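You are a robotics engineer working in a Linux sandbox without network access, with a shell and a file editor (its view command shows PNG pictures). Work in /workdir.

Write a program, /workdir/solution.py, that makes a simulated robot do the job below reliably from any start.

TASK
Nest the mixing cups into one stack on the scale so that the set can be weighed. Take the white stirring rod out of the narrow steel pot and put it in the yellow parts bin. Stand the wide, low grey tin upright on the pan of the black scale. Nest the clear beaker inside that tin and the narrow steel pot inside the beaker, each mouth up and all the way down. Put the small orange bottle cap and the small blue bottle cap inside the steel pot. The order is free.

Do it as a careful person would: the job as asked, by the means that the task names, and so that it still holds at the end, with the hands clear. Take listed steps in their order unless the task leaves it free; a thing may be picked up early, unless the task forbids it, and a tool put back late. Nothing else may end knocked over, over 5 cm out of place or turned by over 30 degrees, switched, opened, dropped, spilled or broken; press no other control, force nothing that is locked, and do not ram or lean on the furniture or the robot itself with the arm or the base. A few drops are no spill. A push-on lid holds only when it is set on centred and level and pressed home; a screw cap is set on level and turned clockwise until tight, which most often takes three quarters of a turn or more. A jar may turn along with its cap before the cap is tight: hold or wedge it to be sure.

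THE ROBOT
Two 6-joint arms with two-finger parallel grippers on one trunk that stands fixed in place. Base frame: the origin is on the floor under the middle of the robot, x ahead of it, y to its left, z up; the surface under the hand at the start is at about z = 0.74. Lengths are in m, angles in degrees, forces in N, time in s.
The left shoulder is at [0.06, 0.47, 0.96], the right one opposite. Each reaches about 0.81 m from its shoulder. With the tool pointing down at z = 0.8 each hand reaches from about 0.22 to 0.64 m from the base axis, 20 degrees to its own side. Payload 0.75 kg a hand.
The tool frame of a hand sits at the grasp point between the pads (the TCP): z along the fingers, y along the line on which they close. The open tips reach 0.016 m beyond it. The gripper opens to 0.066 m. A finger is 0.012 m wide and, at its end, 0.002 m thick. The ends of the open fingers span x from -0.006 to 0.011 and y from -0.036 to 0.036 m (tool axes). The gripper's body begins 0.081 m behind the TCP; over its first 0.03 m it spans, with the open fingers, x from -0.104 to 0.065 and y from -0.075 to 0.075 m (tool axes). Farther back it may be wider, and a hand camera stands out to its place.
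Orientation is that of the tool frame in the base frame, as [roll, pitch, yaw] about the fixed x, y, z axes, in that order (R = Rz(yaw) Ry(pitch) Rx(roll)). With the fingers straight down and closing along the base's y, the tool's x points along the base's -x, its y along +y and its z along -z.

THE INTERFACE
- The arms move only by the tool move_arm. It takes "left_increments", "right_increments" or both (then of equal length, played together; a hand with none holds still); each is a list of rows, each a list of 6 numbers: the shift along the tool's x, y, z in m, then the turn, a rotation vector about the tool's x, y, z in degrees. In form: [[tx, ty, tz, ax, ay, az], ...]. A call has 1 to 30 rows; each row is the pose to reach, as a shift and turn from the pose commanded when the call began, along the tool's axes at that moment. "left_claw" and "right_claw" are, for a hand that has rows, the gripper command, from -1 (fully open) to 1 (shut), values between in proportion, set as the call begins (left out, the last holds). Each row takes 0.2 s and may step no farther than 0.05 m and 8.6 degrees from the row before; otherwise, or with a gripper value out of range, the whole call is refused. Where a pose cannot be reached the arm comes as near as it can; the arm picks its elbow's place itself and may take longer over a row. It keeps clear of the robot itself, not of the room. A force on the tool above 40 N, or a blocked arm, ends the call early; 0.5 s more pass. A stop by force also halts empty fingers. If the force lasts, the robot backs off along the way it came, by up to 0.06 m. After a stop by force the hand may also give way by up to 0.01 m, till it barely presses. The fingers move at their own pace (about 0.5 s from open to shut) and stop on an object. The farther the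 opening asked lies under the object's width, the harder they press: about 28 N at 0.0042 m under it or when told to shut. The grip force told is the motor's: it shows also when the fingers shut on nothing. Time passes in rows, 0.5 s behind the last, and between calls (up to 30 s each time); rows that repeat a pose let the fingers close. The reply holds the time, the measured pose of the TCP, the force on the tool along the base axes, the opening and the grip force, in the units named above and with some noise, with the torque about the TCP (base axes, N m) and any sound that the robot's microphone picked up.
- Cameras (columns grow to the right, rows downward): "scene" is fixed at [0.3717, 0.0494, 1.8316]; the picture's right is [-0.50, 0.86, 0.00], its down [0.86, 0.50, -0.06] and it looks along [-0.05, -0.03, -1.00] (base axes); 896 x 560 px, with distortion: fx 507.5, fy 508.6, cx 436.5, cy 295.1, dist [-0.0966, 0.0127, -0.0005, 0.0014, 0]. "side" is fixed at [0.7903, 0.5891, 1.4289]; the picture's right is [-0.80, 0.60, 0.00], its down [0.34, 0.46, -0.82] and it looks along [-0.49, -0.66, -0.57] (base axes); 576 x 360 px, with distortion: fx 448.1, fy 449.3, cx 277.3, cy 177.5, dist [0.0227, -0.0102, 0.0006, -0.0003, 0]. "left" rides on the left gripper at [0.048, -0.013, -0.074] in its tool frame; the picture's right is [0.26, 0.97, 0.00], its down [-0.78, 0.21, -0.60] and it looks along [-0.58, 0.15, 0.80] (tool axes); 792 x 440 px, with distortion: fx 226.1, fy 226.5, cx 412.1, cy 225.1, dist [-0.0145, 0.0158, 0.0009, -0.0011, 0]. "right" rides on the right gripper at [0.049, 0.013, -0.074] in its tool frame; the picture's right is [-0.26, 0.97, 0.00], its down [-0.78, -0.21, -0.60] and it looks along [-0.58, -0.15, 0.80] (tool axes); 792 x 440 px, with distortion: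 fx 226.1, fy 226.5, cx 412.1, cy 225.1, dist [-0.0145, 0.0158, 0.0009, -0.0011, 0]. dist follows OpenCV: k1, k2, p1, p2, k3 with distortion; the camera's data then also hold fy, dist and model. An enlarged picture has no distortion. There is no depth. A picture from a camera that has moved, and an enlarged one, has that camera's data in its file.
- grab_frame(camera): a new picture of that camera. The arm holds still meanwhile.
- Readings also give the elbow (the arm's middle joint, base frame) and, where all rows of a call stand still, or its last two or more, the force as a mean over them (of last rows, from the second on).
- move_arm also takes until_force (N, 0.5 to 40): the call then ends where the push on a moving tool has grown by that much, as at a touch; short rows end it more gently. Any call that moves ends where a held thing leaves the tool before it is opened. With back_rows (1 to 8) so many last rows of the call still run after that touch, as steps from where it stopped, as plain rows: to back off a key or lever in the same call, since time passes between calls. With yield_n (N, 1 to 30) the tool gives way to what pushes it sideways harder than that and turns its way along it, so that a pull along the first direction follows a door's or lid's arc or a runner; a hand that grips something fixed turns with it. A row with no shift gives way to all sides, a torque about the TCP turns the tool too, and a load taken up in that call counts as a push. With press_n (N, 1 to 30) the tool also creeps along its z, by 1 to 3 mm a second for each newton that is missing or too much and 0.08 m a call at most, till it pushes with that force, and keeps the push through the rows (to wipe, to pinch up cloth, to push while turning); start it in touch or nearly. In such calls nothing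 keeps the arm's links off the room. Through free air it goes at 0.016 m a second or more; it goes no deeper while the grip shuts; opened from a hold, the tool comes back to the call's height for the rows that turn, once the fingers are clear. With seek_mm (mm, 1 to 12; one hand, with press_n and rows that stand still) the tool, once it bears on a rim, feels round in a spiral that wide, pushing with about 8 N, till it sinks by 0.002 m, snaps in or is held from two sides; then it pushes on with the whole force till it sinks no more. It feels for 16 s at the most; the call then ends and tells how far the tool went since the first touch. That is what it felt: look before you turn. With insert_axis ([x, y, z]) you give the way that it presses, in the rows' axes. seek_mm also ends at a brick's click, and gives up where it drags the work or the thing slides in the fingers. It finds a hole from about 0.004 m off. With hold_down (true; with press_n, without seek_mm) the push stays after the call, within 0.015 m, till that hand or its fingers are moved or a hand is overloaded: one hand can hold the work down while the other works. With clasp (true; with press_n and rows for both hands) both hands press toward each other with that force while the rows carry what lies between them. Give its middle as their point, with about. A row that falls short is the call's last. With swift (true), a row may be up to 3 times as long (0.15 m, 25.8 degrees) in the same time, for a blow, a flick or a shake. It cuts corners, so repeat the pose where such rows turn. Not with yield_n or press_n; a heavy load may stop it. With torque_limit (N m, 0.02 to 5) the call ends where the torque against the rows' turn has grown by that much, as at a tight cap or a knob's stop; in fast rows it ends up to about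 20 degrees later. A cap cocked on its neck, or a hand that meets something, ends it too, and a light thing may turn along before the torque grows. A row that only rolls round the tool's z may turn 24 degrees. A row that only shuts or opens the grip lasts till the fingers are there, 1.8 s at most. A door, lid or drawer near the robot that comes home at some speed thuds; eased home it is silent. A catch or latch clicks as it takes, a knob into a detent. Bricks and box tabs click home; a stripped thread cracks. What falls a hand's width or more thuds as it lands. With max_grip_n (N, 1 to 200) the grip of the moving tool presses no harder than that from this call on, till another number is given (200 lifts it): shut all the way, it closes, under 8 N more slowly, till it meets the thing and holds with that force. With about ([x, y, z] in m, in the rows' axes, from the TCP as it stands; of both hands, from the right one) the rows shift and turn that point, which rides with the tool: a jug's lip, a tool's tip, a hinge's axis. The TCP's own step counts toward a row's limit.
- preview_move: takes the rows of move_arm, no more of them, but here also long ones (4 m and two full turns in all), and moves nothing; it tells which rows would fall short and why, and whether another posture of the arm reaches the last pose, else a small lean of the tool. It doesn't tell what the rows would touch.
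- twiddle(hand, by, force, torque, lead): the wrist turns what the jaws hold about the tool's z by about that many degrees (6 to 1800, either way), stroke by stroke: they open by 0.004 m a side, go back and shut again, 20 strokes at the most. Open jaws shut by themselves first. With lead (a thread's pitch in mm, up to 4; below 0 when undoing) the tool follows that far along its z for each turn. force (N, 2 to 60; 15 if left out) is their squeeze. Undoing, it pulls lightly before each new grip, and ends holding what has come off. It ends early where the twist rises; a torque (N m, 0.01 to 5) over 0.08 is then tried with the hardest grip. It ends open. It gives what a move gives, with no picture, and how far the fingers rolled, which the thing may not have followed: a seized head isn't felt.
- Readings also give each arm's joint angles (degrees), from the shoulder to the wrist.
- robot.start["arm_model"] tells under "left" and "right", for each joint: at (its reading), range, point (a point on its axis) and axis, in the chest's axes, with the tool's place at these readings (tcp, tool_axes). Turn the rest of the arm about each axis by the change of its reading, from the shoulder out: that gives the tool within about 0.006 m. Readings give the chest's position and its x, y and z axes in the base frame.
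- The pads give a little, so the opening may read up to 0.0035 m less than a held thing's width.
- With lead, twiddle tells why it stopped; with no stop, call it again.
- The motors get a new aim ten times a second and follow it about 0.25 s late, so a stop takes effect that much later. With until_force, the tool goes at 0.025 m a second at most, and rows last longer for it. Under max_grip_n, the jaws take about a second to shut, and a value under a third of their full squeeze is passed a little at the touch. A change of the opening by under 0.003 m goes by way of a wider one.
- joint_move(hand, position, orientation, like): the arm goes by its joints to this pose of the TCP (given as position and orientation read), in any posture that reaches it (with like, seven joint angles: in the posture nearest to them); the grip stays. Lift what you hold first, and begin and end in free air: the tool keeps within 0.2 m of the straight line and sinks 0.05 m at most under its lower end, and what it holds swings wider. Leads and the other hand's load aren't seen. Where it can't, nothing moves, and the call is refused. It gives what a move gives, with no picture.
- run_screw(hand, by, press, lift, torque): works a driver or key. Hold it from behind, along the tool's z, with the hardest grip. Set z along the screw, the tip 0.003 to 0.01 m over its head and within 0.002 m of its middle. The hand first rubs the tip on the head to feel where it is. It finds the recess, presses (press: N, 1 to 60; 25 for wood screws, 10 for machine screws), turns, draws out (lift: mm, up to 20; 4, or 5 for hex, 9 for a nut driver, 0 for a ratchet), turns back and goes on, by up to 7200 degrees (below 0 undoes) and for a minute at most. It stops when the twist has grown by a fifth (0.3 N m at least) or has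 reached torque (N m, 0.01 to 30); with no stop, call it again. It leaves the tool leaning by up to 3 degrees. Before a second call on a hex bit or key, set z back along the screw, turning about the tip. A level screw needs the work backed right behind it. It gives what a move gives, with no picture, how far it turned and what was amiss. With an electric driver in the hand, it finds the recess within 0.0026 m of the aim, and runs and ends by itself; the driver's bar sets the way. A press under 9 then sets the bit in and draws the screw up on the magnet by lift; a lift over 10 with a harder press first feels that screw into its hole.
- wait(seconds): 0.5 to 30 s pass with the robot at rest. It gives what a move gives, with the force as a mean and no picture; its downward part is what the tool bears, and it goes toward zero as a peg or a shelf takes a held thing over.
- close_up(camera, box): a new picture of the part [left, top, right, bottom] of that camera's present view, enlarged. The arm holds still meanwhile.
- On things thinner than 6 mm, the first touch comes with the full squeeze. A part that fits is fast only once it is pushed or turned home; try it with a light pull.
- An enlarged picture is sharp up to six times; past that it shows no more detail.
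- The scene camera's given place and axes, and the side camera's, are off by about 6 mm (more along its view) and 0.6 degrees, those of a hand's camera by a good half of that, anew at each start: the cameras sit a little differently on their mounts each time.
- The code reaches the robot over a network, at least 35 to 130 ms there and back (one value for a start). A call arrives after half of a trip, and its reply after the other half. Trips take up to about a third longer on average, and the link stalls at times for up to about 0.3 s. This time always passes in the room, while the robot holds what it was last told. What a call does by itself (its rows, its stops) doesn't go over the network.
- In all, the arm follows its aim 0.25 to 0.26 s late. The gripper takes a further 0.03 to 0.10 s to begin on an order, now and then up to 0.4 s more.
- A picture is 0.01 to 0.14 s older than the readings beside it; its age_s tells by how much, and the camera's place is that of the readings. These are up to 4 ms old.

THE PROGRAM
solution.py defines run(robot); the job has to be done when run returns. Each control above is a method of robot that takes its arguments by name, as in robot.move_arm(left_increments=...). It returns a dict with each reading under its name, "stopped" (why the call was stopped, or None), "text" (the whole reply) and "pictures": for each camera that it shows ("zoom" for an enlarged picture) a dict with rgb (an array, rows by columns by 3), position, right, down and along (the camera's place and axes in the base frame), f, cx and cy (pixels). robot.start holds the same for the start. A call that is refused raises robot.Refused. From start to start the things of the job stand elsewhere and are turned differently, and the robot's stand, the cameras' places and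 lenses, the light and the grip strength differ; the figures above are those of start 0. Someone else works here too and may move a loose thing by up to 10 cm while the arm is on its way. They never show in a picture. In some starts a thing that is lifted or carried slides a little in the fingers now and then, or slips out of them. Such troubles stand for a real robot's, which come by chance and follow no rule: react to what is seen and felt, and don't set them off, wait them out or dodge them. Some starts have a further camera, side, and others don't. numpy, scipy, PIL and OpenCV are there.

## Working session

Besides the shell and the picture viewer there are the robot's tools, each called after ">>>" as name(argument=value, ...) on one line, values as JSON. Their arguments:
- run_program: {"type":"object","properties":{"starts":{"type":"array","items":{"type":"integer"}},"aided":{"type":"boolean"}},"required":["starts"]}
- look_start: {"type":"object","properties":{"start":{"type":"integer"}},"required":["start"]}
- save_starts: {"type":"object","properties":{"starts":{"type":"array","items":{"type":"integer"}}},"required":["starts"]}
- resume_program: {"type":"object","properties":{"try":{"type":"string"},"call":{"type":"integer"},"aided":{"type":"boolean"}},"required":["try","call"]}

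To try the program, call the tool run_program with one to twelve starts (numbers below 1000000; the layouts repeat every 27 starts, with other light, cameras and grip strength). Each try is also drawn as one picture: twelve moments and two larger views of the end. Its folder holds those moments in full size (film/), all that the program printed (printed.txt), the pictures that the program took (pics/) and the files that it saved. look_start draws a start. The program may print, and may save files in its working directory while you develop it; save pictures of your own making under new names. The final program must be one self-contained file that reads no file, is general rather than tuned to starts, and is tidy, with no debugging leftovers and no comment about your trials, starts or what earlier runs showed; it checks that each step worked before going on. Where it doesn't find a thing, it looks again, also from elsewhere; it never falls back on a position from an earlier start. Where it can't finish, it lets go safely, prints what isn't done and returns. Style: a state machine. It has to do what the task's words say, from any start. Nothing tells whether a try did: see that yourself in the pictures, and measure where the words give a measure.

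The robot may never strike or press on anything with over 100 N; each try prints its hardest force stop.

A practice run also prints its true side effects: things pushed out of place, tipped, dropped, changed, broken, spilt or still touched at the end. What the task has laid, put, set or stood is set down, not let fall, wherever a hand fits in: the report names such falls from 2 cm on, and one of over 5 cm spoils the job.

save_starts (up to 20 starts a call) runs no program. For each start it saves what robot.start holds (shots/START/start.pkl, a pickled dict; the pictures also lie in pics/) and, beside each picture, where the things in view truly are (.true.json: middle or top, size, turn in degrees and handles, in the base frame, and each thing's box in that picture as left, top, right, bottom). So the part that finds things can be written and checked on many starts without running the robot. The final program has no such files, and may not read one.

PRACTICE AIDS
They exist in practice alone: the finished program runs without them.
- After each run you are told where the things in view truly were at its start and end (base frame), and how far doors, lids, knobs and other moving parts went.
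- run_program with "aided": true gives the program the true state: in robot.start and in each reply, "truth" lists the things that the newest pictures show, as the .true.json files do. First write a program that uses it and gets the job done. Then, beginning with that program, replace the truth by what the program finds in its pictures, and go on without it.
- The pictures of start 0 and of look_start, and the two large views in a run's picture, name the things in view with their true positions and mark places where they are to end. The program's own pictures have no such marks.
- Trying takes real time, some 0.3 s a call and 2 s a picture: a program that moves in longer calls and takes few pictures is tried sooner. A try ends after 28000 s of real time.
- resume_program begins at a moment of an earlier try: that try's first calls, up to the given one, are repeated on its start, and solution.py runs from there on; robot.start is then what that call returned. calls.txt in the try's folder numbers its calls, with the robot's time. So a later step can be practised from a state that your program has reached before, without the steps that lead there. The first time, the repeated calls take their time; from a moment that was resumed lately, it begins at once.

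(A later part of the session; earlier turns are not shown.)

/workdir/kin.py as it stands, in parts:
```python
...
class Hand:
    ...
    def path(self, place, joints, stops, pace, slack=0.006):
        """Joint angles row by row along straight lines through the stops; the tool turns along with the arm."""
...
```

>>> run_program(starts=[216,217,218,219,220,221,222,223,224,225,226,227], aided=false)

```text
start 216: the program ran to its end; ended at 922 s after 439 calls; force stops 0; side effects: none; picture: runs/041_start216/film.png
truly, at the start (base frame, m): stirring rod middle [0.319, 0.101, 0.816], turned -90.0 degrees; repair kit bin middle [0.458, 0.24, 0.802], turned -1.0 degrees; scrap tin middle [0.326, -0.236, 0.77], turned -1.0 degrees; bench scale pan top [0.487, -0.07, 0.758], turned -90.0 degrees; lab beaker middle [0.52, -0.26, 0.787], turned -4.0 degrees; stirrer pot middle [0.319, 0.12, 0.78], turned -90.0 degrees; lid middle [0.299, 0.0, 0.748], turned -90.0 degrees; lid middle [0.299, -0.13, 0.748], turned -90.0 degrees; bench scale tare button middle [0.383, -0.125, 0.759], slid to -0.0 (shut 0.0, open 0.002); bench scale middle [0.469, -0.07, 0.749], turned -90.0 degrees; bore gauge middle [0.649, -0.25, 0.91], turned -90.0 degrees; stator middle [0.5, -0.55, 0.907], turned 95.0 degrees
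truly, at the end (base frame, m): stirring rod middle [0.454, 0.229, 0.75], turned -89.0 degrees; repair kit bin middle [0.458, 0.24, 0.802], turned -1.0 degrees; scrap tin middle [0.484, -0.072, 0.788], turned -3.0 degrees; bench scale pan top [0.487, -0.07, 0.758], turned -90.0 degrees; lab beaker middle [0.482, -0.072, 0.809], turned 33.0 degrees; stirrer pot middle [0.484, -0.07, 0.807], turned -106.0 degrees; lid middle [0.477, -0.07, 0.795], turned -99.0 degrees; lid middle [0.478, -0.072, 0.779], turned -95.0 degrees; stator middle [0.5, -0.55, 0.907], turned 95.0 degrees; pad of route cards middle [0.37, 0.5, 0.745], turned -90.0 degrees; bench scale tare button middle [0.383, -0.125, 0.759], slid to -0.0 (shut 0.0, open 0.002); sponge middle [0.4, 0.65, 0.756]
truly, parts that move: bench scale tare button slides from 0 (shut) to 2 (open) mm: -0 at the start, -0 to -0 on the way, -0 at the end; barcode scanner trigger turns from 0 (shut) to 12 (open) degrees: -0 at the start, -0 to -0 on the way, -0 at the end; air valve turns from 0 (shut) to 90 (open) degrees: 90 at the start, 90 to 90 on the way, 90 at the end; earthing finger slides from 0 (shut) to 12 (open) mm: 6 at the start, 6 to 6 on the way, 6 at the end
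Done: the cups are nested on the scale.

start 217: the program ran to its end; ended at 729 s after 399 calls; force stops 0; side effects: none; picture: runs/041_start217/film.png
truly, at the start (base frame, m): stirring rod middle [0.35, 0.189, 0.816], turned -90.0 degrees; repair kit bin middle [0.54, 0.268, 0.802], turned 0.0 degrees; scrap tin middle [0.319, -0.25, 0.77], turned 75.0 degrees; bench scale pan top [0.518, 0.018, 0.758], turned -90.0 degrees; lab beaker middle [0.444, -0.222, 0.787], turned -70.0 degrees; stirrer pot middle [0.35, 0.208, 0.78], turned -90.0 degrees; lid middle [0.33, 0.088, 0.748], turned -90.0 degrees; lid middle [0.33, -0.042, 0.748], turned -90.0 degrees; bench scale tare button middle [0.414, -0.037, 0.759], slid to -0.0 (shut 0.0, open 0.002); bench scale middle [0.5, 0.018, 0.749], turned -90.0 degrees; bore gauge middle [0.68, -0.162, 0.91], turned -90.0 degrees
truly, at the end (base frame, m): stirring rod middle [0.543, 0.265, 0.75], turned -91.0 degrees; repair kit bin middle [0.54, 0.268, 0.802], turned 0.0 degrees; scrap tin middle [0.506, 0.016, 0.788], turned 78.0 degrees; bench scale pan top [0.518, 0.018, 0.758], turned -90.0 degrees; lab beaker middle [0.504, 0.014, 0.809], turned -9.0 degrees; stirrer pot middle [0.506, 0.014, 0.807], turned -74.0 degrees; lid middle [0.502, 0.016, 0.795], turned -76.0 degrees; lid middle [0.504, 0.014, 0.779], turned -63.0 degrees; stator middle [0.5, -0.55, 0.907], turned 95.0 degrees; pad of route cards middle [0.37, 0.5, 0.745], turned -90.0 degrees; sponge middle [0.4, 0.65, 0.756]
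truly, parts that move: bench scale tare button slides from 0 (shut) to 2 (open) mm: -0 at the start, -0 to -0 on the way, -0 at the end; barcode scanner trigger turns from 0 (shut) to 12 (open) degrees: -0 at the start, -0 to -0 on the way, -0 at the end; air valve turns from 0 (shut) to 90 (open) degrees: 90 at the start, 90 to 90 on the way, 90 at the end; emergency stop slides from 0 (shut) to 8 (open) mm: 0 at the start, 0 to 0 on the way, 0 at the end; earthing finger slides from 0 (shut) to 12 (open) mm: 6 at the start, 6 to 6 on the way, 6 at the end
Done: the cups are nested on the scale.

start 218: the program ran to its end; ended at 765 s after 388 calls; force stops 0; side effects: none; picture: runs/041_start218/film.png
truly, at the start (base frame, m): stirring rod middle [0.35, 0.14, 0.816], turned -90.0 degrees; repair kit bin middle [0.502, 0.235, 0.802], turned -17.0 degrees; scrap tin middle [0.459, -0.296, 0.77], turned 137.0 degrees; bench scale pan top [0.518, -0.031, 0.758], turned -90.0 degrees; lab beaker middle [0.537, -0.182, 0.787], turned -4.0 degrees; stirrer pot middle [0.35, 0.159, 0.78], turned -90.0 degrees; lid middle [0.33, 0.039, 0.748], turned -90.0 degrees; lid middle [0.33, -0.091, 0.748], turned -90.0 degrees; bench scale tare button middle [0.414, -0.086, 0.759], slid to -0.0 (shut 0.0, open 0.002); bench scale middle [0.5, -0.031, 0.749], turned -90.0 degrees; barcode scanner middle [0.69, 0.259, 0.836], turned 90.0 degrees
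truly, at the end (base frame, m): stirring rod middle [0.495, 0.242, 0.75], turned -101.0 degrees; repair kit bin middle [0.502, 0.235, 0.802], turned -17.0 degrees; scrap tin middle [0.504, -0.029, 0.788], turned 154.0 degrees; bench scale pan top [0.518, -0.031, 0.758], turned -90.0 degrees; lab beaker middle [0.505, -0.029, 0.809], turned -4.0 degrees; stirrer pot middle [0.507, -0.029, 0.807], turned -120.0 degrees; lid middle [0.504, -0.031, 0.795], turned -108.0 degrees; lid middle [0.505, -0.027, 0.779], turned -100.0 degrees; stator middle [0.5, -0.55, 0.907], turned 95.0 degrees; pad of route cards middle [0.37, 0.5, 0.745], turned -90.0 degrees; sponge middle [0.4, 0.65, 0.756]
truly, parts that move: bench scale tare button slides from 0 (shut) to 2 (open) mm: -0 at the start, -0 to -0 on the way, -0 at the end; barcode scanner trigger turns from 0 (shut) to 12 (open) degrees: -0 at the start, -0 to -0 on the way, -0 at the end; air valve turns from 0 (shut) to 90 (open) degrees: 90 at the start, 90 to 90 on the way, 90 at the end; earthing finger slides from 0 (shut) to 12 (open) mm: 6 at the start, 6 to 6 on the way, 6 at the end
Done: the cups are nested on the scale.

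start 219: the program ran to its end; ended at 842 s after 474 calls; force stops 0; side effects: none; picture: runs/041_start219/film.png
truly, at the start (base frame, m): stirring rod middle [0.4, 0.15, 0.816], turned -90.0 degrees; repair kit bin middle [0.58, 0.277, 0.802], turned -175.0 degrees; scrap tin middle [0.425, -0.235, 0.77], turned 46.0 degrees; bench scale pan top [0.568, -0.021, 0.758], turned -90.0 degrees; lab beaker middle [0.559, -0.299, 0.787], turned 122.0 degrees; stirrer pot middle [0.4, 0.169, 0.78], turned -90.0 degrees; lid middle [0.38, 0.049, 0.748], turned -90.0 degrees; lid middle [0.38, -0.081, 0.748], turned -90.0 degrees; bench scale tare button middle [0.464, -0.076, 0.759], slid to -0.0 (shut 0.0, open 0.002); bench scale middle [0.55, -0.021, 0.749], turned -90.0 degrees
truly, at the end (base frame, m): stirring rod middle [0.587, 0.282, 0.75], turned 100.0 degrees; repair kit bin middle [0.58, 0.277, 0.802], turned -175.0 degrees; scrap tin middle [0.552, -0.017, 0.788], turned 48.0 degrees; bench scale pan top [0.568, -0.021, 0.758], turned -90.0 degrees; lab beaker middle [0.554, -0.015, 0.809], turned 152.0 degrees; stirrer pot middle [0.553, -0.015, 0.807], turned -118.0 degrees; lid middle [0.546, -0.014, 0.795], turned -99.0 degrees; lid middle [0.545, -0.012, 0.779], turned -94.0 degrees; pad of route cards middle [0.42, 0.5, 0.745], turned -90.0 degrees; stator middle [0.55, -0.55, 0.907], turned 95.0 degrees
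truly, parts that move: bench scale tare button slides from 0 (shut) to 2 (open) mm: -0 at the start, -0 to -0 on the way, -0 at the end; air valve turns from 0 (shut) to 90 (open) degrees: 90 at the start, 90 to 90 on the way, 90 at the end; index button slides from 0 (shut) to 4 (open) mm: -0 at the start, -0 to -0 on the way, -0 at the end; emergency stop slides from 0 (shut) to 8 (open) mm: 0 at the start, 0 to 0 on the way, 0 at the end; call button slides from 0 (shut) to 4 (open) mm: -0 at the start, -0 to -0 on the way, -0 at the end; earthing finger slides from 0 (shut) to 12 (open) mm: 6 at the start, 6 to 6 on the way, 6 at the end
approach: the tin is not where it was seen
lower: the pot sticks in the beaker
Done: the cups are nested on the scale.

start 220: the program ran to its end; ended at 755 s after 400 calls; force stops 0; side effects: none; picture: runs/041_start220/film.png
truly, at the start (base frame, m): stirring rod middle [0.35, 0.18, 0.816], turned -90.0 degrees; repair kit bin middle [0.491, 0.242, 0.802], turned -175.0 degrees; scrap tin middle [0.317, -0.196, 0.77], turned 83.0 degrees; bench scale pan top [0.518, 0.009, 0.758], turned -90.0 degrees; lab beaker middle [0.424, -0.259, 0.787], turned 11.0 degrees; stirrer pot middle [0.35, 0.199, 0.78], turned -90.0 degrees; lid middle [0.33, 0.079, 0.748], turned -90.0 degrees; lid middle [0.33, -0.051, 0.748], turned -90.0 degrees; bench scale tare button middle [0.414, -0.046, 0.759], slid to -0.0 (shut 0.0, open 0.002); bench scale middle [0.5, 0.009, 0.749], turned -90.0 degrees; bore gauge middle [0.68, -0.171, 0.91], turned -90.0 degrees; barcode scanner middle [0.69, 0.299, 0.836], turned 90.0 degrees
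truly, at the end (base frame, m): stirring rod middle [0.495, 0.242, 0.75], turned 95.0 degrees; repair kit bin middle [0.491, 0.242, 0.802], turned -175.0 degrees; scrap tin middle [0.506, 0.006, 0.788], turned 91.0 degrees; bench scale pan top [0.518, 0.009, 0.758], turned -90.0 degrees; lab beaker middle [0.506, 0.003, 0.809], turned 61.0 degrees; stirrer pot middle [0.507, 0.005, 0.807], turned -81.0 degrees; lid middle [0.5, 0.0, 0.795], turned -63.0 degrees; lid middle [0.505, 0.0, 0.779], turned -56.0 degrees; stator middle [0.5, -0.5, 0.907], turned 95.0 degrees; pad of route cards middle [0.37, 0.55, 0.745], turned -90.0 degrees
truly, parts that move: bench scale tare button slides from 0 (shut) to 2 (open) mm: -0 at the start, -0 to -0 on the way, -0 at the end; air valve turns from 0 (shut) to 90 (open) degrees: 90 at the start, 90 to 90 on the way, 90 at the end; earthing finger slides from 0 (shut) to 12 (open) mm: 6 at the start, 6 to 6 on the way, 6 at the end
approach: the tin is not where it was seen
Done: the cups are nested on the scale.

start 221: the program ran to its end; ended at 770 s after 444 calls; force stops 0; side effects: none; picture: runs/041_start221/film.png
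truly, at the start (base frame, m): stirring rod middle [0.3, 0.209, 0.816], turned -90.0 degrees; repair kit bin middle [0.456, 0.291, 0.802], turned -21.0 degrees; scrap tin middle [0.263, -0.154, 0.77], turned 149.0 degrees; bench scale pan top [0.468, 0.038, 0.758], turned -90.0 degrees; lab beaker middle [0.399, -0.269, 0.787], turned 119.0 degrees; stirrer pot middle [0.3, 0.228, 0.78], turned -90.0 degrees; lid middle [0.28, 0.108, 0.748], turned -90.0 degrees; lid middle [0.28, -0.022, 0.748], turned -90.0 degrees; bench scale tare button middle [0.364, -0.017, 0.759], slid to -0.0 (shut 0.0, open 0.002); bench scale middle [0.45, 0.038, 0.749], turned -90.0 degrees; barcode scanner middle [0.64, 0.328, 0.836], turned 90.0 degrees
truly, at the end (base frame, m): stirring rod middle [0.459, 0.299, 0.75], turned -111.0 degrees; repair kit bin middle [0.456, 0.291, 0.802], turned -21.0 degrees; scrap tin middle [0.471, 0.042, 0.788], turned 145.0 degrees; bench scale pan top [0.468, 0.038, 0.758], turned -90.0 degrees; lab beaker middle [0.471, 0.04, 0.809], turned 175.0 degrees; stirrer pot middle [0.47, 0.04, 0.807], turned -94.0 degrees; lid middle [0.465, 0.042, 0.795], turned -80.0 degrees; lid middle [0.466, 0.043, 0.779], turned -72.0 degrees; stator middle [0.45, -0.5, 0.907], turned 95.0 degrees; pad of route cards middle [0.32, 0.55, 0.745], turned -90.0 degrees; earthing finger middle [0.571, -0.5, 0.809], slid to 0.006 (shut 0.0, open 0.012); barcode scanner middle [0.64, 0.328, 0.836], turned 90.0 degrees
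truly, parts that move: bench scale tare button slides from 0 (shut) to 2 (open) mm: -0 at the start, -0 to -0 on the way, -0 at the end; index button slides from 0 (shut) to 4 (open) mm: -0 at the start, -0 to -0 on the way, -0 at the end; earthing finger slides from 0 (shut) to 12 (open) mm: 6 at the start, 6 to 6 on the way, 6 at the end; air valve turns from 0 (shut) to 90 (open) degrees: 90 at the start, 90 to 90 on the way, 90 at the end
grasp: the rod is not held as it should be
Done: the cups are nested on the scale.

start 222: the program ran to its end; ended at 782 s after 419 calls; force stops 0; side effects: none; picture: runs/041_start222/film.png
truly, at the start (base frame, m): stirring rod middle [0.35, 0.13, 0.816], turned -90.0 degrees; repair kit bin middle [0.54, 0.209, 0.802], turned 0.0 degrees; scrap tin middle [0.327, -0.202, 0.77], turned -19.0 degrees; bench scale pan top [0.518, -0.041, 0.758], turned -90.0 degrees; lab beaker middle [0.494, -0.348, 0.787], turned 148.0 degrees; stirrer pot middle [0.35, 0.149, 0.78], turned -90.0 degrees; lid middle [0.33, 0.029, 0.748], turned -90.0 degrees; lid middle [0.33, -0.101, 0.748], turned -90.0 degrees; bench scale tare button middle [0.414, -0.096, 0.759], slid to -0.0 (shut 0.0, open 0.002); bench scale middle [0.5, -0.041, 0.749], turned -90.0 degrees; barcode scanner middle [0.69, 0.249, 0.836], turned 90.0 degrees; barcode scanner trigger middle [0.724, 0.249, 0.865], turned to -0.0 degrees (shut 0.0, open 12.0)
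truly, at the end (base frame, m): stirring rod middle [0.539, 0.208, 0.75], turned -89.0 degrees; repair kit bin middle [0.54, 0.209, 0.802], turned 0.0 degrees; scrap tin middle [0.503, -0.039, 0.788], turned -23.0 degrees; bench scale pan top [0.518, -0.041, 0.758], turned -90.0 degrees; lab beaker middle [0.504, -0.039, 0.809], turned -173.0 degrees; stirrer pot middle [0.502, -0.039, 0.807], turned -109.0 degrees; lid middle [0.497, -0.04, 0.795], turned -99.0 degrees; lid middle [0.499, -0.04, 0.779], turned -95.0 degrees; stator middle [0.5, -0.55, 0.907], turned 95.0 degrees; pad of route cards middle [0.37, 0.5, 0.745], turned -90.0 degrees; sponge middle [0.4, 0.65, 0.756]
truly, parts that move: bench scale tare button slides from 0 (shut) to 2 (open) mm: -0 at the start, -0 to -0 on the way, -0 at the end; barcode scanner trigger turns from 0 (shut) to 12 (open) degrees: -0 at the start, -0 to -0 on the way, -0 at the end; air valve turns from 0 (shut) to 90 (open) degrees: 90 at the start, 90 to 90 on the way, 90 at the end; index button slides from 0 (shut) to 4 (open) mm: -0 at the start, -0 to -0 on the way, -0 at the end; earthing finger slides from 0 (shut) to 12 (open) mm: 6 at the start, 6 to 6 on the way, 6 at the end
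Done: the cups are nested on the scale.

start 223: the program ran to its end; ended at 761 s after 410 calls; force stops 0; side effects: none; picture: runs/041_start223/film.png
truly, at the start (base frame, m): stirring rod middle [0.35, 0.192, 0.816], turned -90.0 degrees; repair kit bin middle [0.502, 0.262, 0.802], turned -7.0 degrees; scrap tin middle [0.386, -0.187, 0.77], turned -58.0 degrees; bench scale pan top [0.518, 0.021, 0.758], turned -90.0 degrees; lab beaker middle [0.533, -0.152, 0.787], turned 56.0 degrees; stirrer pot middle [0.35, 0.211, 0.78], turned -90.0 degrees; lid middle [0.33, 0.091, 0.748], turned -90.0 degrees; lid middle [0.33, -0.039, 0.748], turned -90.0 degrees; bench scale tare button middle [0.414, -0.034, 0.759], slid to -0.0 (shut 0.0, open 0.002); bench scale middle [0.5, 0.021, 0.749], turned -90.0 degrees
truly, at the end (base frame, m): stirring rod middle [0.507, 0.254, 0.75], turned -101.0 degrees; repair kit bin middle [0.502, 0.262, 0.802], turned -7.0 degrees; scrap tin middle [0.506, 0.021, 0.788], turned -53.0 degrees; bench scale pan top [0.518, 0.021, 0.758], turned -90.0 degrees; lab beaker middle [0.506, 0.017, 0.809], turned 86.0 degrees; stirrer pot middle [0.506, 0.019, 0.806], turned -106.0 degrees; lid middle [0.503, 0.021, 0.794], turned -83.0 degrees; lid middle [0.505, 0.019, 0.778], turned -76.0 degrees; stator middle [0.5, -0.55, 0.907], turned 95.0 degrees; pad of route cards middle [0.37, 0.5, 0.745], turned -90.0 degrees; sponge middle [0.4, 0.65, 0.756]
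truly, parts that move: bench scale tare button slides from 0 (shut) to 2 (open) mm: -0 at the start, -0 to -0 on the way, -0 at the end; barcode scanner trigger turns from 0 (shut) to 12 (open) degrees: -0 at the start, -0 to -0 on the way, -0 at the end; air valve turns from 0 (shut) to 90 (open) degrees: 90 at the start, 90 to 90 on the way, 90 at the end
Done: the cups are nested on the scale.

start 224: the program ran to its end; ended at 880 s after 479 calls; force stops 0; side effects: none; picture: runs/041_start224/film.png
truly, at the start (base frame, m): stirring rod middle [0.4, 0.089, 0.816], turned -90.0 degrees; repair kit bin middle [0.529, 0.266, 0.802], turned -97.0 degrees; scrap tin middle [0.406, -0.26, 0.77], turned -126.0 degrees; bench scale pan top [0.568, -0.082, 0.758], turned -90.0 degrees; lab beaker middle [0.573, -0.31, 0.787], turned 118.0 degrees; stirrer pot middle [0.4, 0.108, 0.78], turned -90.0 degrees; lid middle [0.38, -0.012, 0.748], turned -90.0 degrees; lid middle [0.38, -0.142, 0.748], turned -90.0 degrees; bench scale tare button middle [0.464, -0.137, 0.759], slid to -0.0 (shut 0.0, open 0.002); bench scale middle [0.55, -0.082, 0.749], turned -90.0 degrees
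truly, at the end (base frame, m): stirring rod middle [0.536, 0.264, 0.75], turned 173.0 degrees; repair kit bin middle [0.529, 0.266, 0.802], turned -97.0 degrees; scrap tin middle [0.566, -0.077, 0.788], turned -120.0 degrees; bench scale pan top [0.568, -0.082, 0.758], turned -90.0 degrees; lab beaker middle [0.57, -0.078, 0.809], turned -179.0 degrees; stirrer pot middle [0.568, -0.078, 0.807], turned -63.0 degrees; lid middle [0.559, -0.071, 0.79], turned -77.0 degrees; lid middle [0.576, -0.08, 0.779], turned -56.0 degrees; pad of route cards middle [0.42, 0.45, 0.745], turned -90.0 degrees; stator middle [0.55, -0.6, 0.907], turned 95.0 degrees; sponge middle [0.45, 0.6, 0.756]
truly, parts that move: bench scale tare button slides from 0 (shut) to 2 (open) mm: -0 at the start, -0 to -0 on the way, -0 at the end; barcode scanner trigger turns from 0 (shut) to 12 (open) degrees: -0 at the start, -0 to -0 on the way, -0 at the end; air valve turns from 0 (shut) to 90 (open) degrees: 90 at the start, 90 to 90 on the way, 90 at the end; index button slides from 0 (shut) to 4 (open) mm: -0 at the start, -0 to -0 on the way, -0 at the end; call button slides from 0 (shut) to 4 (open) mm: -0 at the start, -0 to -0 on the way, -0 at the end; emergency stop slides from 0 (shut) to 8 (open) mm: 0 at the start, 0 to 0 on the way, 0 at the end; earthing finger slides from 0 (shut) to 12 (open) mm: 6 at the start, 6 to 6 on the way, 6 at the end
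approach: the beaker is not where it was seen
carry: the right arm stopped: stopped in row 12 (right hand): the held thing left the tool; the commanded pose is now the measured one
Done: the cups are nested on the scale.

start 225: the program ran to its end; ended at 799 s after 440 calls; force stops 0; side effects: none; picture: runs/041_start225/film.png
truly, at the start (base frame, m): stirring rod middle [0.35, 0.151, 0.816], turned -90.0 degrees; repair kit bin middle [0.495, 0.214, 0.802], turned -4.0 degrees; scrap tin middle [0.378, -0.313, 0.77], turned 127.0 degrees; bench scale pan top [0.518, -0.02, 0.758], turned -90.0 degrees; lab beaker middle [0.422, -0.184, 0.787], turned 50.0 degrees; stirrer pot middle [0.35, 0.17, 0.78], turned -90.0 degrees; lid middle [0.33, 0.05, 0.748], turned -90.0 degrees; lid middle [0.33, -0.08, 0.748], turned -90.0 degrees; bench scale tare button middle [0.414, -0.075, 0.759], slid to -0.0 (shut 0.0, open 0.002); bench scale middle [0.5, -0.02, 0.749], turned -90.0 degrees; bore gauge middle [0.68, -0.2, 0.91], turned -90.0 degrees; barcode scanner middle [0.69, 0.27, 0.836], turned 90.0 degrees
truly, at the end (base frame, m): stirring rod middle [0.511, 0.204, 0.75], turned -120.0 degrees; repair kit bin middle [0.495, 0.214, 0.802], turned -4.0 degrees; scrap tin middle [0.509, -0.02, 0.788], turned 142.0 degrees; bench scale pan top [0.518, -0.02, 0.758], turned -90.0 degrees; lab beaker middle [0.508, -0.021, 0.809], turned 45.0 degrees; stirrer pot middle [0.51, -0.019, 0.807], turned -122.0 degrees; lid middle [0.505, -0.013, 0.795], turned -105.0 degrees; lid middle [0.507, -0.016, 0.779], turned -102.0 degrees; stator middle [0.5, -0.55, 0.907], turned 95.0 degrees; pad of route cards middle [0.37, 0.5, 0.745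], turned -90.0 degrees; sponge middle [0.4, 0.65, 0.756]
truly, parts that move: bench scale tare button slides from 0 (shut) to 2 (open) mm: -0 at the start, -0 to -0 on the way, -0 at the end; barcode scanner trigger turns from 0 (shut) to 12 (open) degrees: -0 at the start, -0 to -0 on the way, -0 at the end; air valve turns from 0 (shut) to 90 (open) degrees: 90 at the start, 90 to 90 on the way, 90 at the end; earthing finger slides from 0 (shut) to 12 (open) mm: 6 at the start, 6 to 6 on the way, 6 at the end
approach: the beaker is not where it was seen
Done: the cups are nested on the scale.

start 226: the program ran to its end; ended at 829 s after 413 calls; force stops 0; side effects: none; picture: runs/041_start226/film.png
truly, at the start (base frame, m): stirring rod middle [0.335, 0.151, 0.816], turned -90.0 degrees; repair kit bin middle [0.522, 0.222, 0.802], turned -4.0 degrees; scrap tin middle [0.408, -0.297, 0.77], turned 86.0 degrees; bench scale pan top [0.503, -0.02, 0.758], turned -90.0 degrees; lab beaker middle [0.51, -0.17, 0.787], turned -167.0 degrees; stirrer pot middle [0.335, 0.17, 0.78], turned -90.0 degrees; lid middle [0.315, 0.05, 0.748], turned -90.0 degrees; lid middle [0.315, -0.08, 0.748], turned -90.0 degrees; bench scale tare button middle [0.399, -0.075, 0.759], slid to -0.0 (shut 0.0, open 0.002); bench scale middle [0.485, -0.02, 0.749], turned -90.0 degrees; stator middle [0.45, -0.5, 0.907], turned 95.0 degrees; barcode scanner middle [0.675, 0.27, 0.836], turned 90.0 degrees; bore gauge middle [0.665, -0.2, 0.91], turned -90.0 degrees; barcode scanner trigger middle [0.709, 0.27, 0.865], turned to -0.0 degrees (shut 0.0, open 12.0)
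truly, at the end (base frame, m): stirring rod middle [0.522, 0.218, 0.75], turned -95.0 degrees; repair kit bin middle [0.522, 0.222, 0.802], turned -4.0 degrees; scrap tin middle [0.49, -0.016, 0.788], turned 104.0 degrees; bench scale pan top [0.503, -0.02, 0.758], turned -90.0 degrees; lab beaker middle [0.492, -0.015, 0.809], turned -146.0 degrees; stirrer pot middle [0.49, -0.016, 0.806], turned -107.0 degrees; lid middle [0.484, -0.018, 0.794], turned -104.0 degrees; lid middle [0.486, -0.019, 0.778], turned -95.0 degrees; stator middle [0.45, -0.5, 0.907], turned 95.0 degrees; pad of route cards middle [0.32, 0.55, 0.745], turned -90.0 degrees; earthing finger middle [0.571, -0.5, 0.809], slid to 0.006 (shut 0.0, open 0.012)
truly, parts that move: bench scale tare button slides from 0 (shut) to 2 (open) mm: -0 at the start, -0 to -0 on the way, -0 at the end; barcode scanner trigger turns from 0 (shut) to 12 (open) degrees: -0 at the start, -0 to -0 on the way, -0 at the end; earthing finger slides from 0 (shut) to 12 (open) mm: 6 at the start, 6 to 6 on the way, 6 at the end; air valve turns from 0 (shut) to 90 (open) degrees: 90 at the start, 90 to 90 on the way, 90 at the end; emergency stop slides from 0 (shut) to 8 (open) mm: 0 at the start, 0 to 0 on the way, 0 at the end
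Done: the cups are nested on the scale.

start 227: the program ran to its end; ended at 844 s after 488 calls; force stops 0; side effects: none; picture: runs/041_start227/film.png
truly, at the start (base frame, m): stirring rod middle [0.317, 0.051, 0.816], turned -90.0 degrees; repair kit bin middle [0.475, 0.186, 0.802], turned 10.0 degrees; scrap tin middle [0.349, -0.333, 0.77], turned 84.0 degrees; bench scale pan top [0.485, -0.12, 0.758], turned -90.0 degrees; lab beaker middle [0.475, -0.408, 0.787], turned 4.0 degrees; stirrer pot middle [0.317, 0.07, 0.78], turned -90.0 degrees; lid middle [0.297, -0.05, 0.748], turned -90.0 degrees; lid middle [0.297, -0.18, 0.748], turned -90.0 degrees; bench scale tare button middle [0.381, -0.175, 0.759], slid to -0.0 (shut 0.0, open 0.002); bench scale middle [0.467, -0.12, 0.749], turned -90.0 degrees; stator middle [0.5, -0.6, 0.907], turned 95.0 degrees; bore gauge middle [0.647, -0.3, 0.91], turned -90.0 degrees; barcode scanner middle [0.657, 0.17, 0.836], turned 90.0 degrees
truly, at the end (base frame, m): stirring rod middle [0.493, 0.191, 0.75], turned -106.0 degrees; repair kit bin middle [0.475, 0.186, 0.802], turned 10.0 degrees; scrap tin middle [0.481, -0.118, 0.788], turned 96.0 degrees; bench scale pan top [0.485, -0.12, 0.758], turned -90.0 degrees; lab beaker middle [0.482, -0.119, 0.809], turned 31.0 degrees; stirrer pot middle [0.484, -0.119, 0.807], turned -111.0 degrees; lid middle [0.481, -0.121, 0.795], turned -105.0 degrees; lid middle [0.482, -0.115, 0.779], turned -95.0 degrees; pad of route cards middle [0.37, 0.45, 0.745], turned -90.0 degrees; stator middle [0.5, -0.6, 0.907], turned 95.0 degrees; bench scale tare button middle [0.381, -0.175, 0.759], slid to -0.0 (shut 0.0, open 0.002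); sponge middle [0.4, 0.6, 0.756]; index button middle [0.595, 0.515, 0.818], slid to -0.0 (shut 0.0, open 0.004)
truly, parts that move: bench scale tare button slides from 0 (shut) to 2 (open) mm: -0 at the start, -0 to -0 on the way, -0 at the end; index button slides from 0 (shut) to 4 (open) mm: -0 at the start, -0 to -0 on the way, -0 at the end; earthing finger slides from 0 (shut) to 12 (open) mm: 6 at the start, 6 to 6 on the way, 6 at the end; barcode scanner trigger turns from 0 (shut) to 12 (open) degrees: -0 at the start, -0 to -0 on the way, -0 at the end; air valve turns from 0 (shut) to 90 (open) degrees: 90 at the start, 90 to 90 on the way, 90 at the end
grasp: the rod is not held as it should be
Done: the cups are nested on the scale.
```

View /workdir/runs/041_start224/film.png

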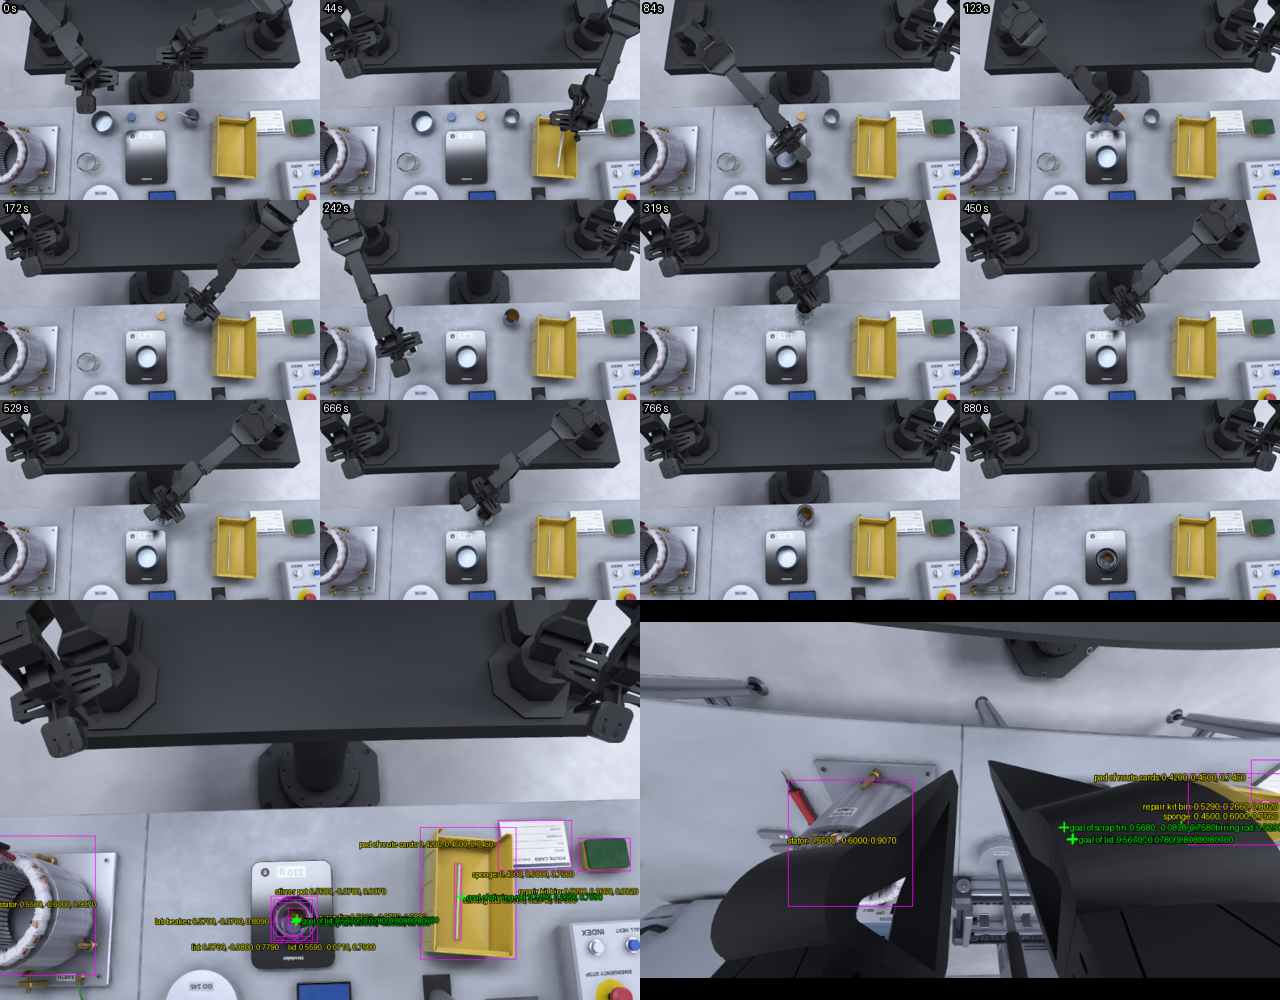

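```bash
cd /workdir; ls runs/041_start224 runs/041_start224/film; ls runs/041_start224/pics | wc -l; for s in 219 221 224 227; do echo == $s; cat runs/041_start$s/printed.txt; done; grep -n -v "move_arm$\|close_up$\|grab_frame$\|wait$\|preview_move$" runs/041_start224/calls.txt | head; ls runs/041_start224/pics | head -40
```

```text
runs/041_start224:
calls.txt
film
film.png
pics
printed.txt
solution.py

runs/041_start224/film:
00_0s.png
01_44s.png
02_84s.png
03_123s.png
04_172s.png
05_242s.png
06_319s.png
07_450s.png
08_529s.png
09_666s.png
10_766s.png
11_880s.png
316
== 219
approach: the tin is not where it was seen
lower: the pot sticks in the beaker
Done: the cups are nested on the scale.
== 221
grasp: the rod is not held as it should be
Done: the cups are nested on the scale.
== 224
approach: the beaker is not where it was seen
carry: the right arm stopped: stopped in row 12 (right hand): the held thing left the tool; the commanded pose is now the measured one
Done: the cups are nested on the scale.
== 227
grasp: the rod is not held as it should be
Done: the cups are nested on the scale.
000_left.json
000_left.png
000_right.json
000_right.png
000_scene.json
000_scene.png
000_side.json
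000_side.png
002_zoom.json
002_zoom.png
005_zoom.json
005_zoom.png
006_scene.json
006_scene.png
007_zoom.json
007_zoom.png
008_zoom.json
008_zoom.png
010_zoom.json
010_zoom.png
011_zoom.json
011_zoom.png
012_zoom.json
012_zoom.png
013_zoom.json
013_zoom.png
014_zoom.json
014_zoom.png
020_zoom.json
020_zoom.png
030_scene.json
030_scene.png
040_scene.json
040_scene.png
041_zoom.json
041_zoom.png
042_zoom.json
042_zoom.png
043_zoom.json
043_zoom.png
```

```bash
cd /workdir && cat mont.py; sed -n 1,12p runs/041_start224/calls.txt; cat runs/041_start224/pics/012_zoom.json | head -c 700; echo; python - <<'E'
import glob,json,os
calls={int(l.split()[0]):l.split()[1] for l in open('runs/041_start224/calls.txt') if l.split() and l.split()[0].isdigit()}
for f in sorted(glob.glob('runs/041_start224/pics/*_scene.png')):
    n=int(os.path.basename(f)[:3]); print(n,calls.get(n),end=' | ')
E
```

```text
import sys,cv2,numpy as np
out=sys.argv[1]; cols=int(sys.argv[2]); sc=float(sys.argv[3]); fs=sys.argv[4:]
ims=[cv2.imread(f) for f in fs]
ims=[cv2.resize(i,None,fx=sc,fy=sc,interpolation=cv2.INTER_AREA if sc<1 else cv2.INTER_CUBIC) for i in ims]
h=max(i.shape[0] for i in ims); w=max(i.shape[1] for i in ims)
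rows=(len(ims)+cols-1)//cols
M=np.zeros((rows*h,cols*w,3),np.uint8)
for k,(i,f) in enumerate(zip(ims,fs)):
    cv2.putText(i,f[-32:],(4,14),0,0.45,(0,255,255),1)
    M[k//cols*h:k//cols*h+i.shape[0],k%cols*w:k%cols*w+i.shape[1]]=i
cv2.imwrite(out,M)
1 4.8 s move_arm
2 4.9 s close_up
3 8.3 s move_arm
4 8.3 s close_up
5 8.6 s grab_frame
6 12.9 s close_up
7 15.6 s close_up
8 18.1 s close_up
9 18.6 s close_up
10 19.2 s close_up
11 19.8 s close_up
12 19.8 s close_up
{"position": [0.639, -0.0514, 1.8056], "right": [0.0335, 0.9994, 0.0], "down": [0.959, -0.0321, -0.2817], "along": [-0.2816, 0.0094, -0.9595], "f": 6600.5, "cx": 283.4, "cy": -27.0, "age_s": 0.024}
0 None | 6 12.9 | 30 60.9 | 40 67.8 | 61 98.4 | 71 108.8 | 101 146.0 | 149 209.5 | 192 258.6 | 208 282.9 | 238 313.3 | 290 415.2 | 441 835.9 | 464 862.6 | 521 None | 
```

```bash
cd /workdir && P=runs/041_start224/pics; ls $P/*.png | sed 's|.*/||' | tr '\n' ' ' | cut -c1-2500; mkdir -p v; python mont.py v/s224.png 3 0.5 $P/149_scene.png $P/192_scene.png $P/208_scene.png $P/238_scene.png $P/290_scene.png $P/441_scene.png $P/464_scene.png $P/521_scene.png
```

```text
000_left.png 000_right.png 000_scene.png 000_side.png 002_zoom.png 005_zoom.png 006_scene.png 007_zoom.png 008_zoom.png 010_zoom.png 011_zoom.png 012_zoom.png 013_zoom.png 014_zoom.png 020_zoom.png 030_scene.png 040_scene.png 041_zoom.png 042_zoom.png 043_zoom.png 044_zoom.png 045_zoom.png 046_zoom.png 051_zoom.png 054_zoom.png 058_zoom.png 061_scene.png 062_zoom.png 071_scene.png 072_zoom.png 073_zoom.png 074_zoom.png 075_zoom.png 076_zoom.png 077_zoom.png 083_zoom.png 087_zoom.png 101_scene.png 102_zoom.png 103_zoom.png 104_zoom.png 105_zoom.png 106_zoom.png 107_zoom.png 112_zoom.png 115_zoom.png 125_zoom.png 145_left.png 149_scene.png 150_zoom.png 151_zoom.png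 152_zoom.png 153_zoom.png 154_zoom.png 155_zoom.png 160_zoom.png 163_zoom.png 169_zoom.png 188_left.png 192_scene.png 193_zoom.png 194_zoom.png 195_zoom.png 196_zoom.png 197_zoom.png 198_zoom.png 205_zoom.png 208_scene.png 209_zoom.png 210_zoom.png 211_zoom.png 212_zoom.png 213_zoom.png 214_zoom.png 215_zoom.png 221_zoom.png 223_zoom.png 228_zoom.png 230_zoom.png 238_scene.png 239_zoom.png 240_zoom.png 241_zoom.png 242_zoom.png 243_zoom.png 244_zoom.png 248_zoom.png 251_zoom.png 255_zoom.png 258_zoom.png 259_zoom.png 261_zoom.png 262_zoom.png 264_zoom.png 265_zoom.png 290_scene.png 291_zoom.png 292_zoom.png 293_zoom.png 294_zoom.png 295_zoom.png 296_zoom.png 297_zoom.png 301_zoom.png 304_zoom.png 380_zoom.png 383_zoom.png 398_zoom.png 402_zoom.png 407_zoom.png 410_zoom.png 413_zoom.png 416_zoom.png 420_zoom.png 423_zoom.png 426_zoom.png 429_zoom.png 433_zoom.png 438_zoom.png 441_scene.png 442_zoom.png 443_zoom.png 444_zoom.png 445_zoom.png 446_zoom.png 447_zoom.png 451_zoom.png 454_zoom.png 458_zoom.png 464_scene.png 465_zoom.png 466_zoom.png 467_zoom.png 468_zoom.png 469_zoom.png 470_zoom.png 471_zoom.png 472_zoom.png 473_zoom.png 474_zoom.png 475_zoom.png 476_zoom.png 480_zoom.png 482_zoom.png 486_zoom.png 489_zoom.png 490_zoom.png 492_zoom.png 493_zoom.png 496_zoom.png 497_zoom.png 521_scene.png 522_zoom.png 523_zoom.png 524_zoom.png 525_zoom.png 526_zoom.png 527_zoom.png 
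```

View /workdir/v/s224.png

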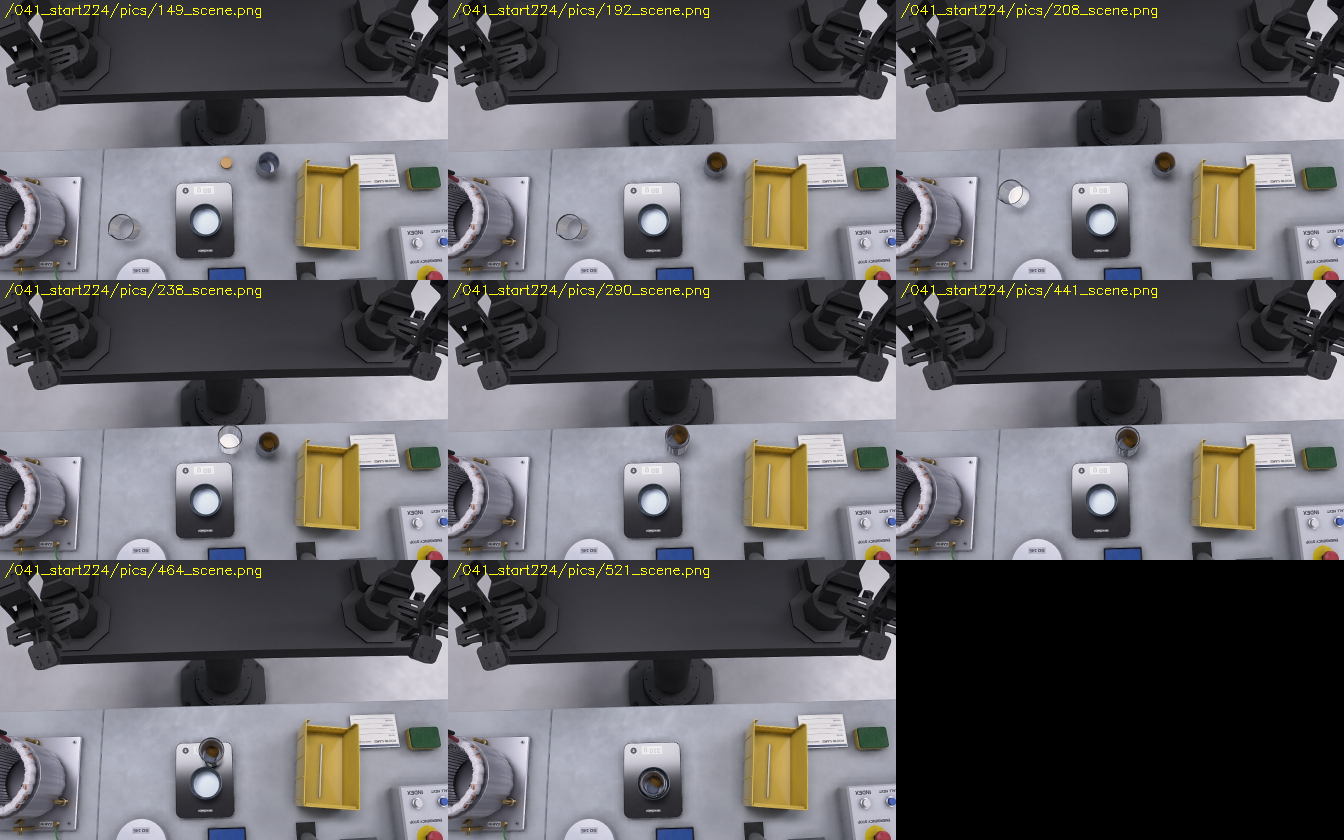

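```bash
cd /workdir && for s in 221 227; do ls runs/041_start$s/pics/*.png | sed 's|.*/||' | head -42 | tr '\n' ' '; echo; done; ls runs/041_start219/pics/*.png | sed 's|.*/||' | tr '\n' ' ' | cut -c900-2200
```

```text
000_left.png 000_right.png 000_scene.png 000_side.png 002_zoom.png 005_zoom.png 006_scene.png 007_zoom.png 008_zoom.png 010_zoom.png 011_zoom.png 012_zoom.png 013_zoom.png 014_zoom.png 016_zoom.png 017_zoom.png 018_zoom.png 019_zoom.png 021_zoom.png 022_zoom.png 023_zoom.png 024_zoom.png 025_zoom.png 029_side.png 030_zoom.png 031_zoom.png 032_zoom.png 040_zoom.png 051_scene.png 052_zoom.png 053_zoom.png 054_zoom.png 055_zoom.png 056_zoom.png 057_zoom.png 058_zoom.png 064_zoom.png 074_scene.png 083_scene.png 084_zoom.png 085_zoom.png 086_zoom.png 
000_left.png 000_right.png 000_scene.png 000_side.png 002_zoom.png 005_zoom.png 006_scene.png 007_zoom.png 008_zoom.png 010_zoom.png 011_zoom.png 012_zoom.png 013_zoom.png 015_zoom.png 016_zoom.png 017_zoom.png 019_zoom.png 020_zoom.png 021_zoom.png 022_zoom.png 023_zoom.png 027_side.png 028_zoom.png 029_zoom.png 030_zoom.png 032_zoom.png 033_zoom.png 034_zoom.png 035_zoom.png 036_zoom.png 040_scene.png 041_zoom.png 042_zoom.png 043_zoom.png 045_zoom.png 046_zoom.png 047_zoom.png 048_zoom.png 049_zoom.png 050_side.png 052_zoom.png 053_zoom.png 
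oom.png 218_scene.png 219_zoom.png 220_zoom.png 221_zoom.png 222_zoom.png 223_zoom.png 227_zoom.png 230_zoom.png 238_zoom.png 240_zoom.png 241_zoom.png 243_zoom.png 244_zoom.png 246_zoom.png 247_zoom.png 268_zoom.png 278_scene.png 279_zoom.png 280_zoom.png 281_zoom.png 282_zoom.png 283_zoom.png 287_zoom.png 289_zoom.png 293_zoom.png 296_zoom.png 297_zoom.png 299_zoom.png 300_zoom.png 302_zoom.png 303_zoom.png 329_scene.png 330_zoom.png 331_zoom.png 332_zoom.png 333_zoom.png 334_zoom.png 335_zoom.png 339_zoom.png 342_zoom.png 390_zoom.png 393_zoom.png 408_zoom.png 411_zoom.png 414_zoom.png 418_zoom.png 421_zoom.png 424_zoom.png 428_zoom.png 431_zoom.png 434_zoom.png 437_zoom.png 441_zoom.png 444_zoom.png 447_zoom.png 450_zoom.png 454_zoom.png 457_zoom.png 462_zoom.png 465_scene.png 466_zoom.png 467_zoom.png 468_zoom.png 469_zoom.png 470_zoom.png 474_zoom.png 477_zoom.png 483_zoom.png 485_zoom.png 486_zoom.png 488_zoom.png 489_zoom.png 491_zoom.png 492_zoom.png 515_scene.png 516_zoom.png 517_zoom.png 518_zoom.png 519_zoom.png 520_zoom.png 
```

```bash
cd /workdir && P=runs/041_start221/pics; python mont.py v/a.png 5 0.33 $P/006_scene.png $P/01[0-9]_zoom.png $P/02[0-5]_zoom.png $P/029_side.png $P/03?_zoom.png $P/040_zoom.png $P/051_scene.png $P/05[2-8]_zoom.png $P/064_zoom.png; python -c "
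import cv2;print(cv2.imread('v/a.png').shape)"
```

```text
(1116, 1480, 3)
```

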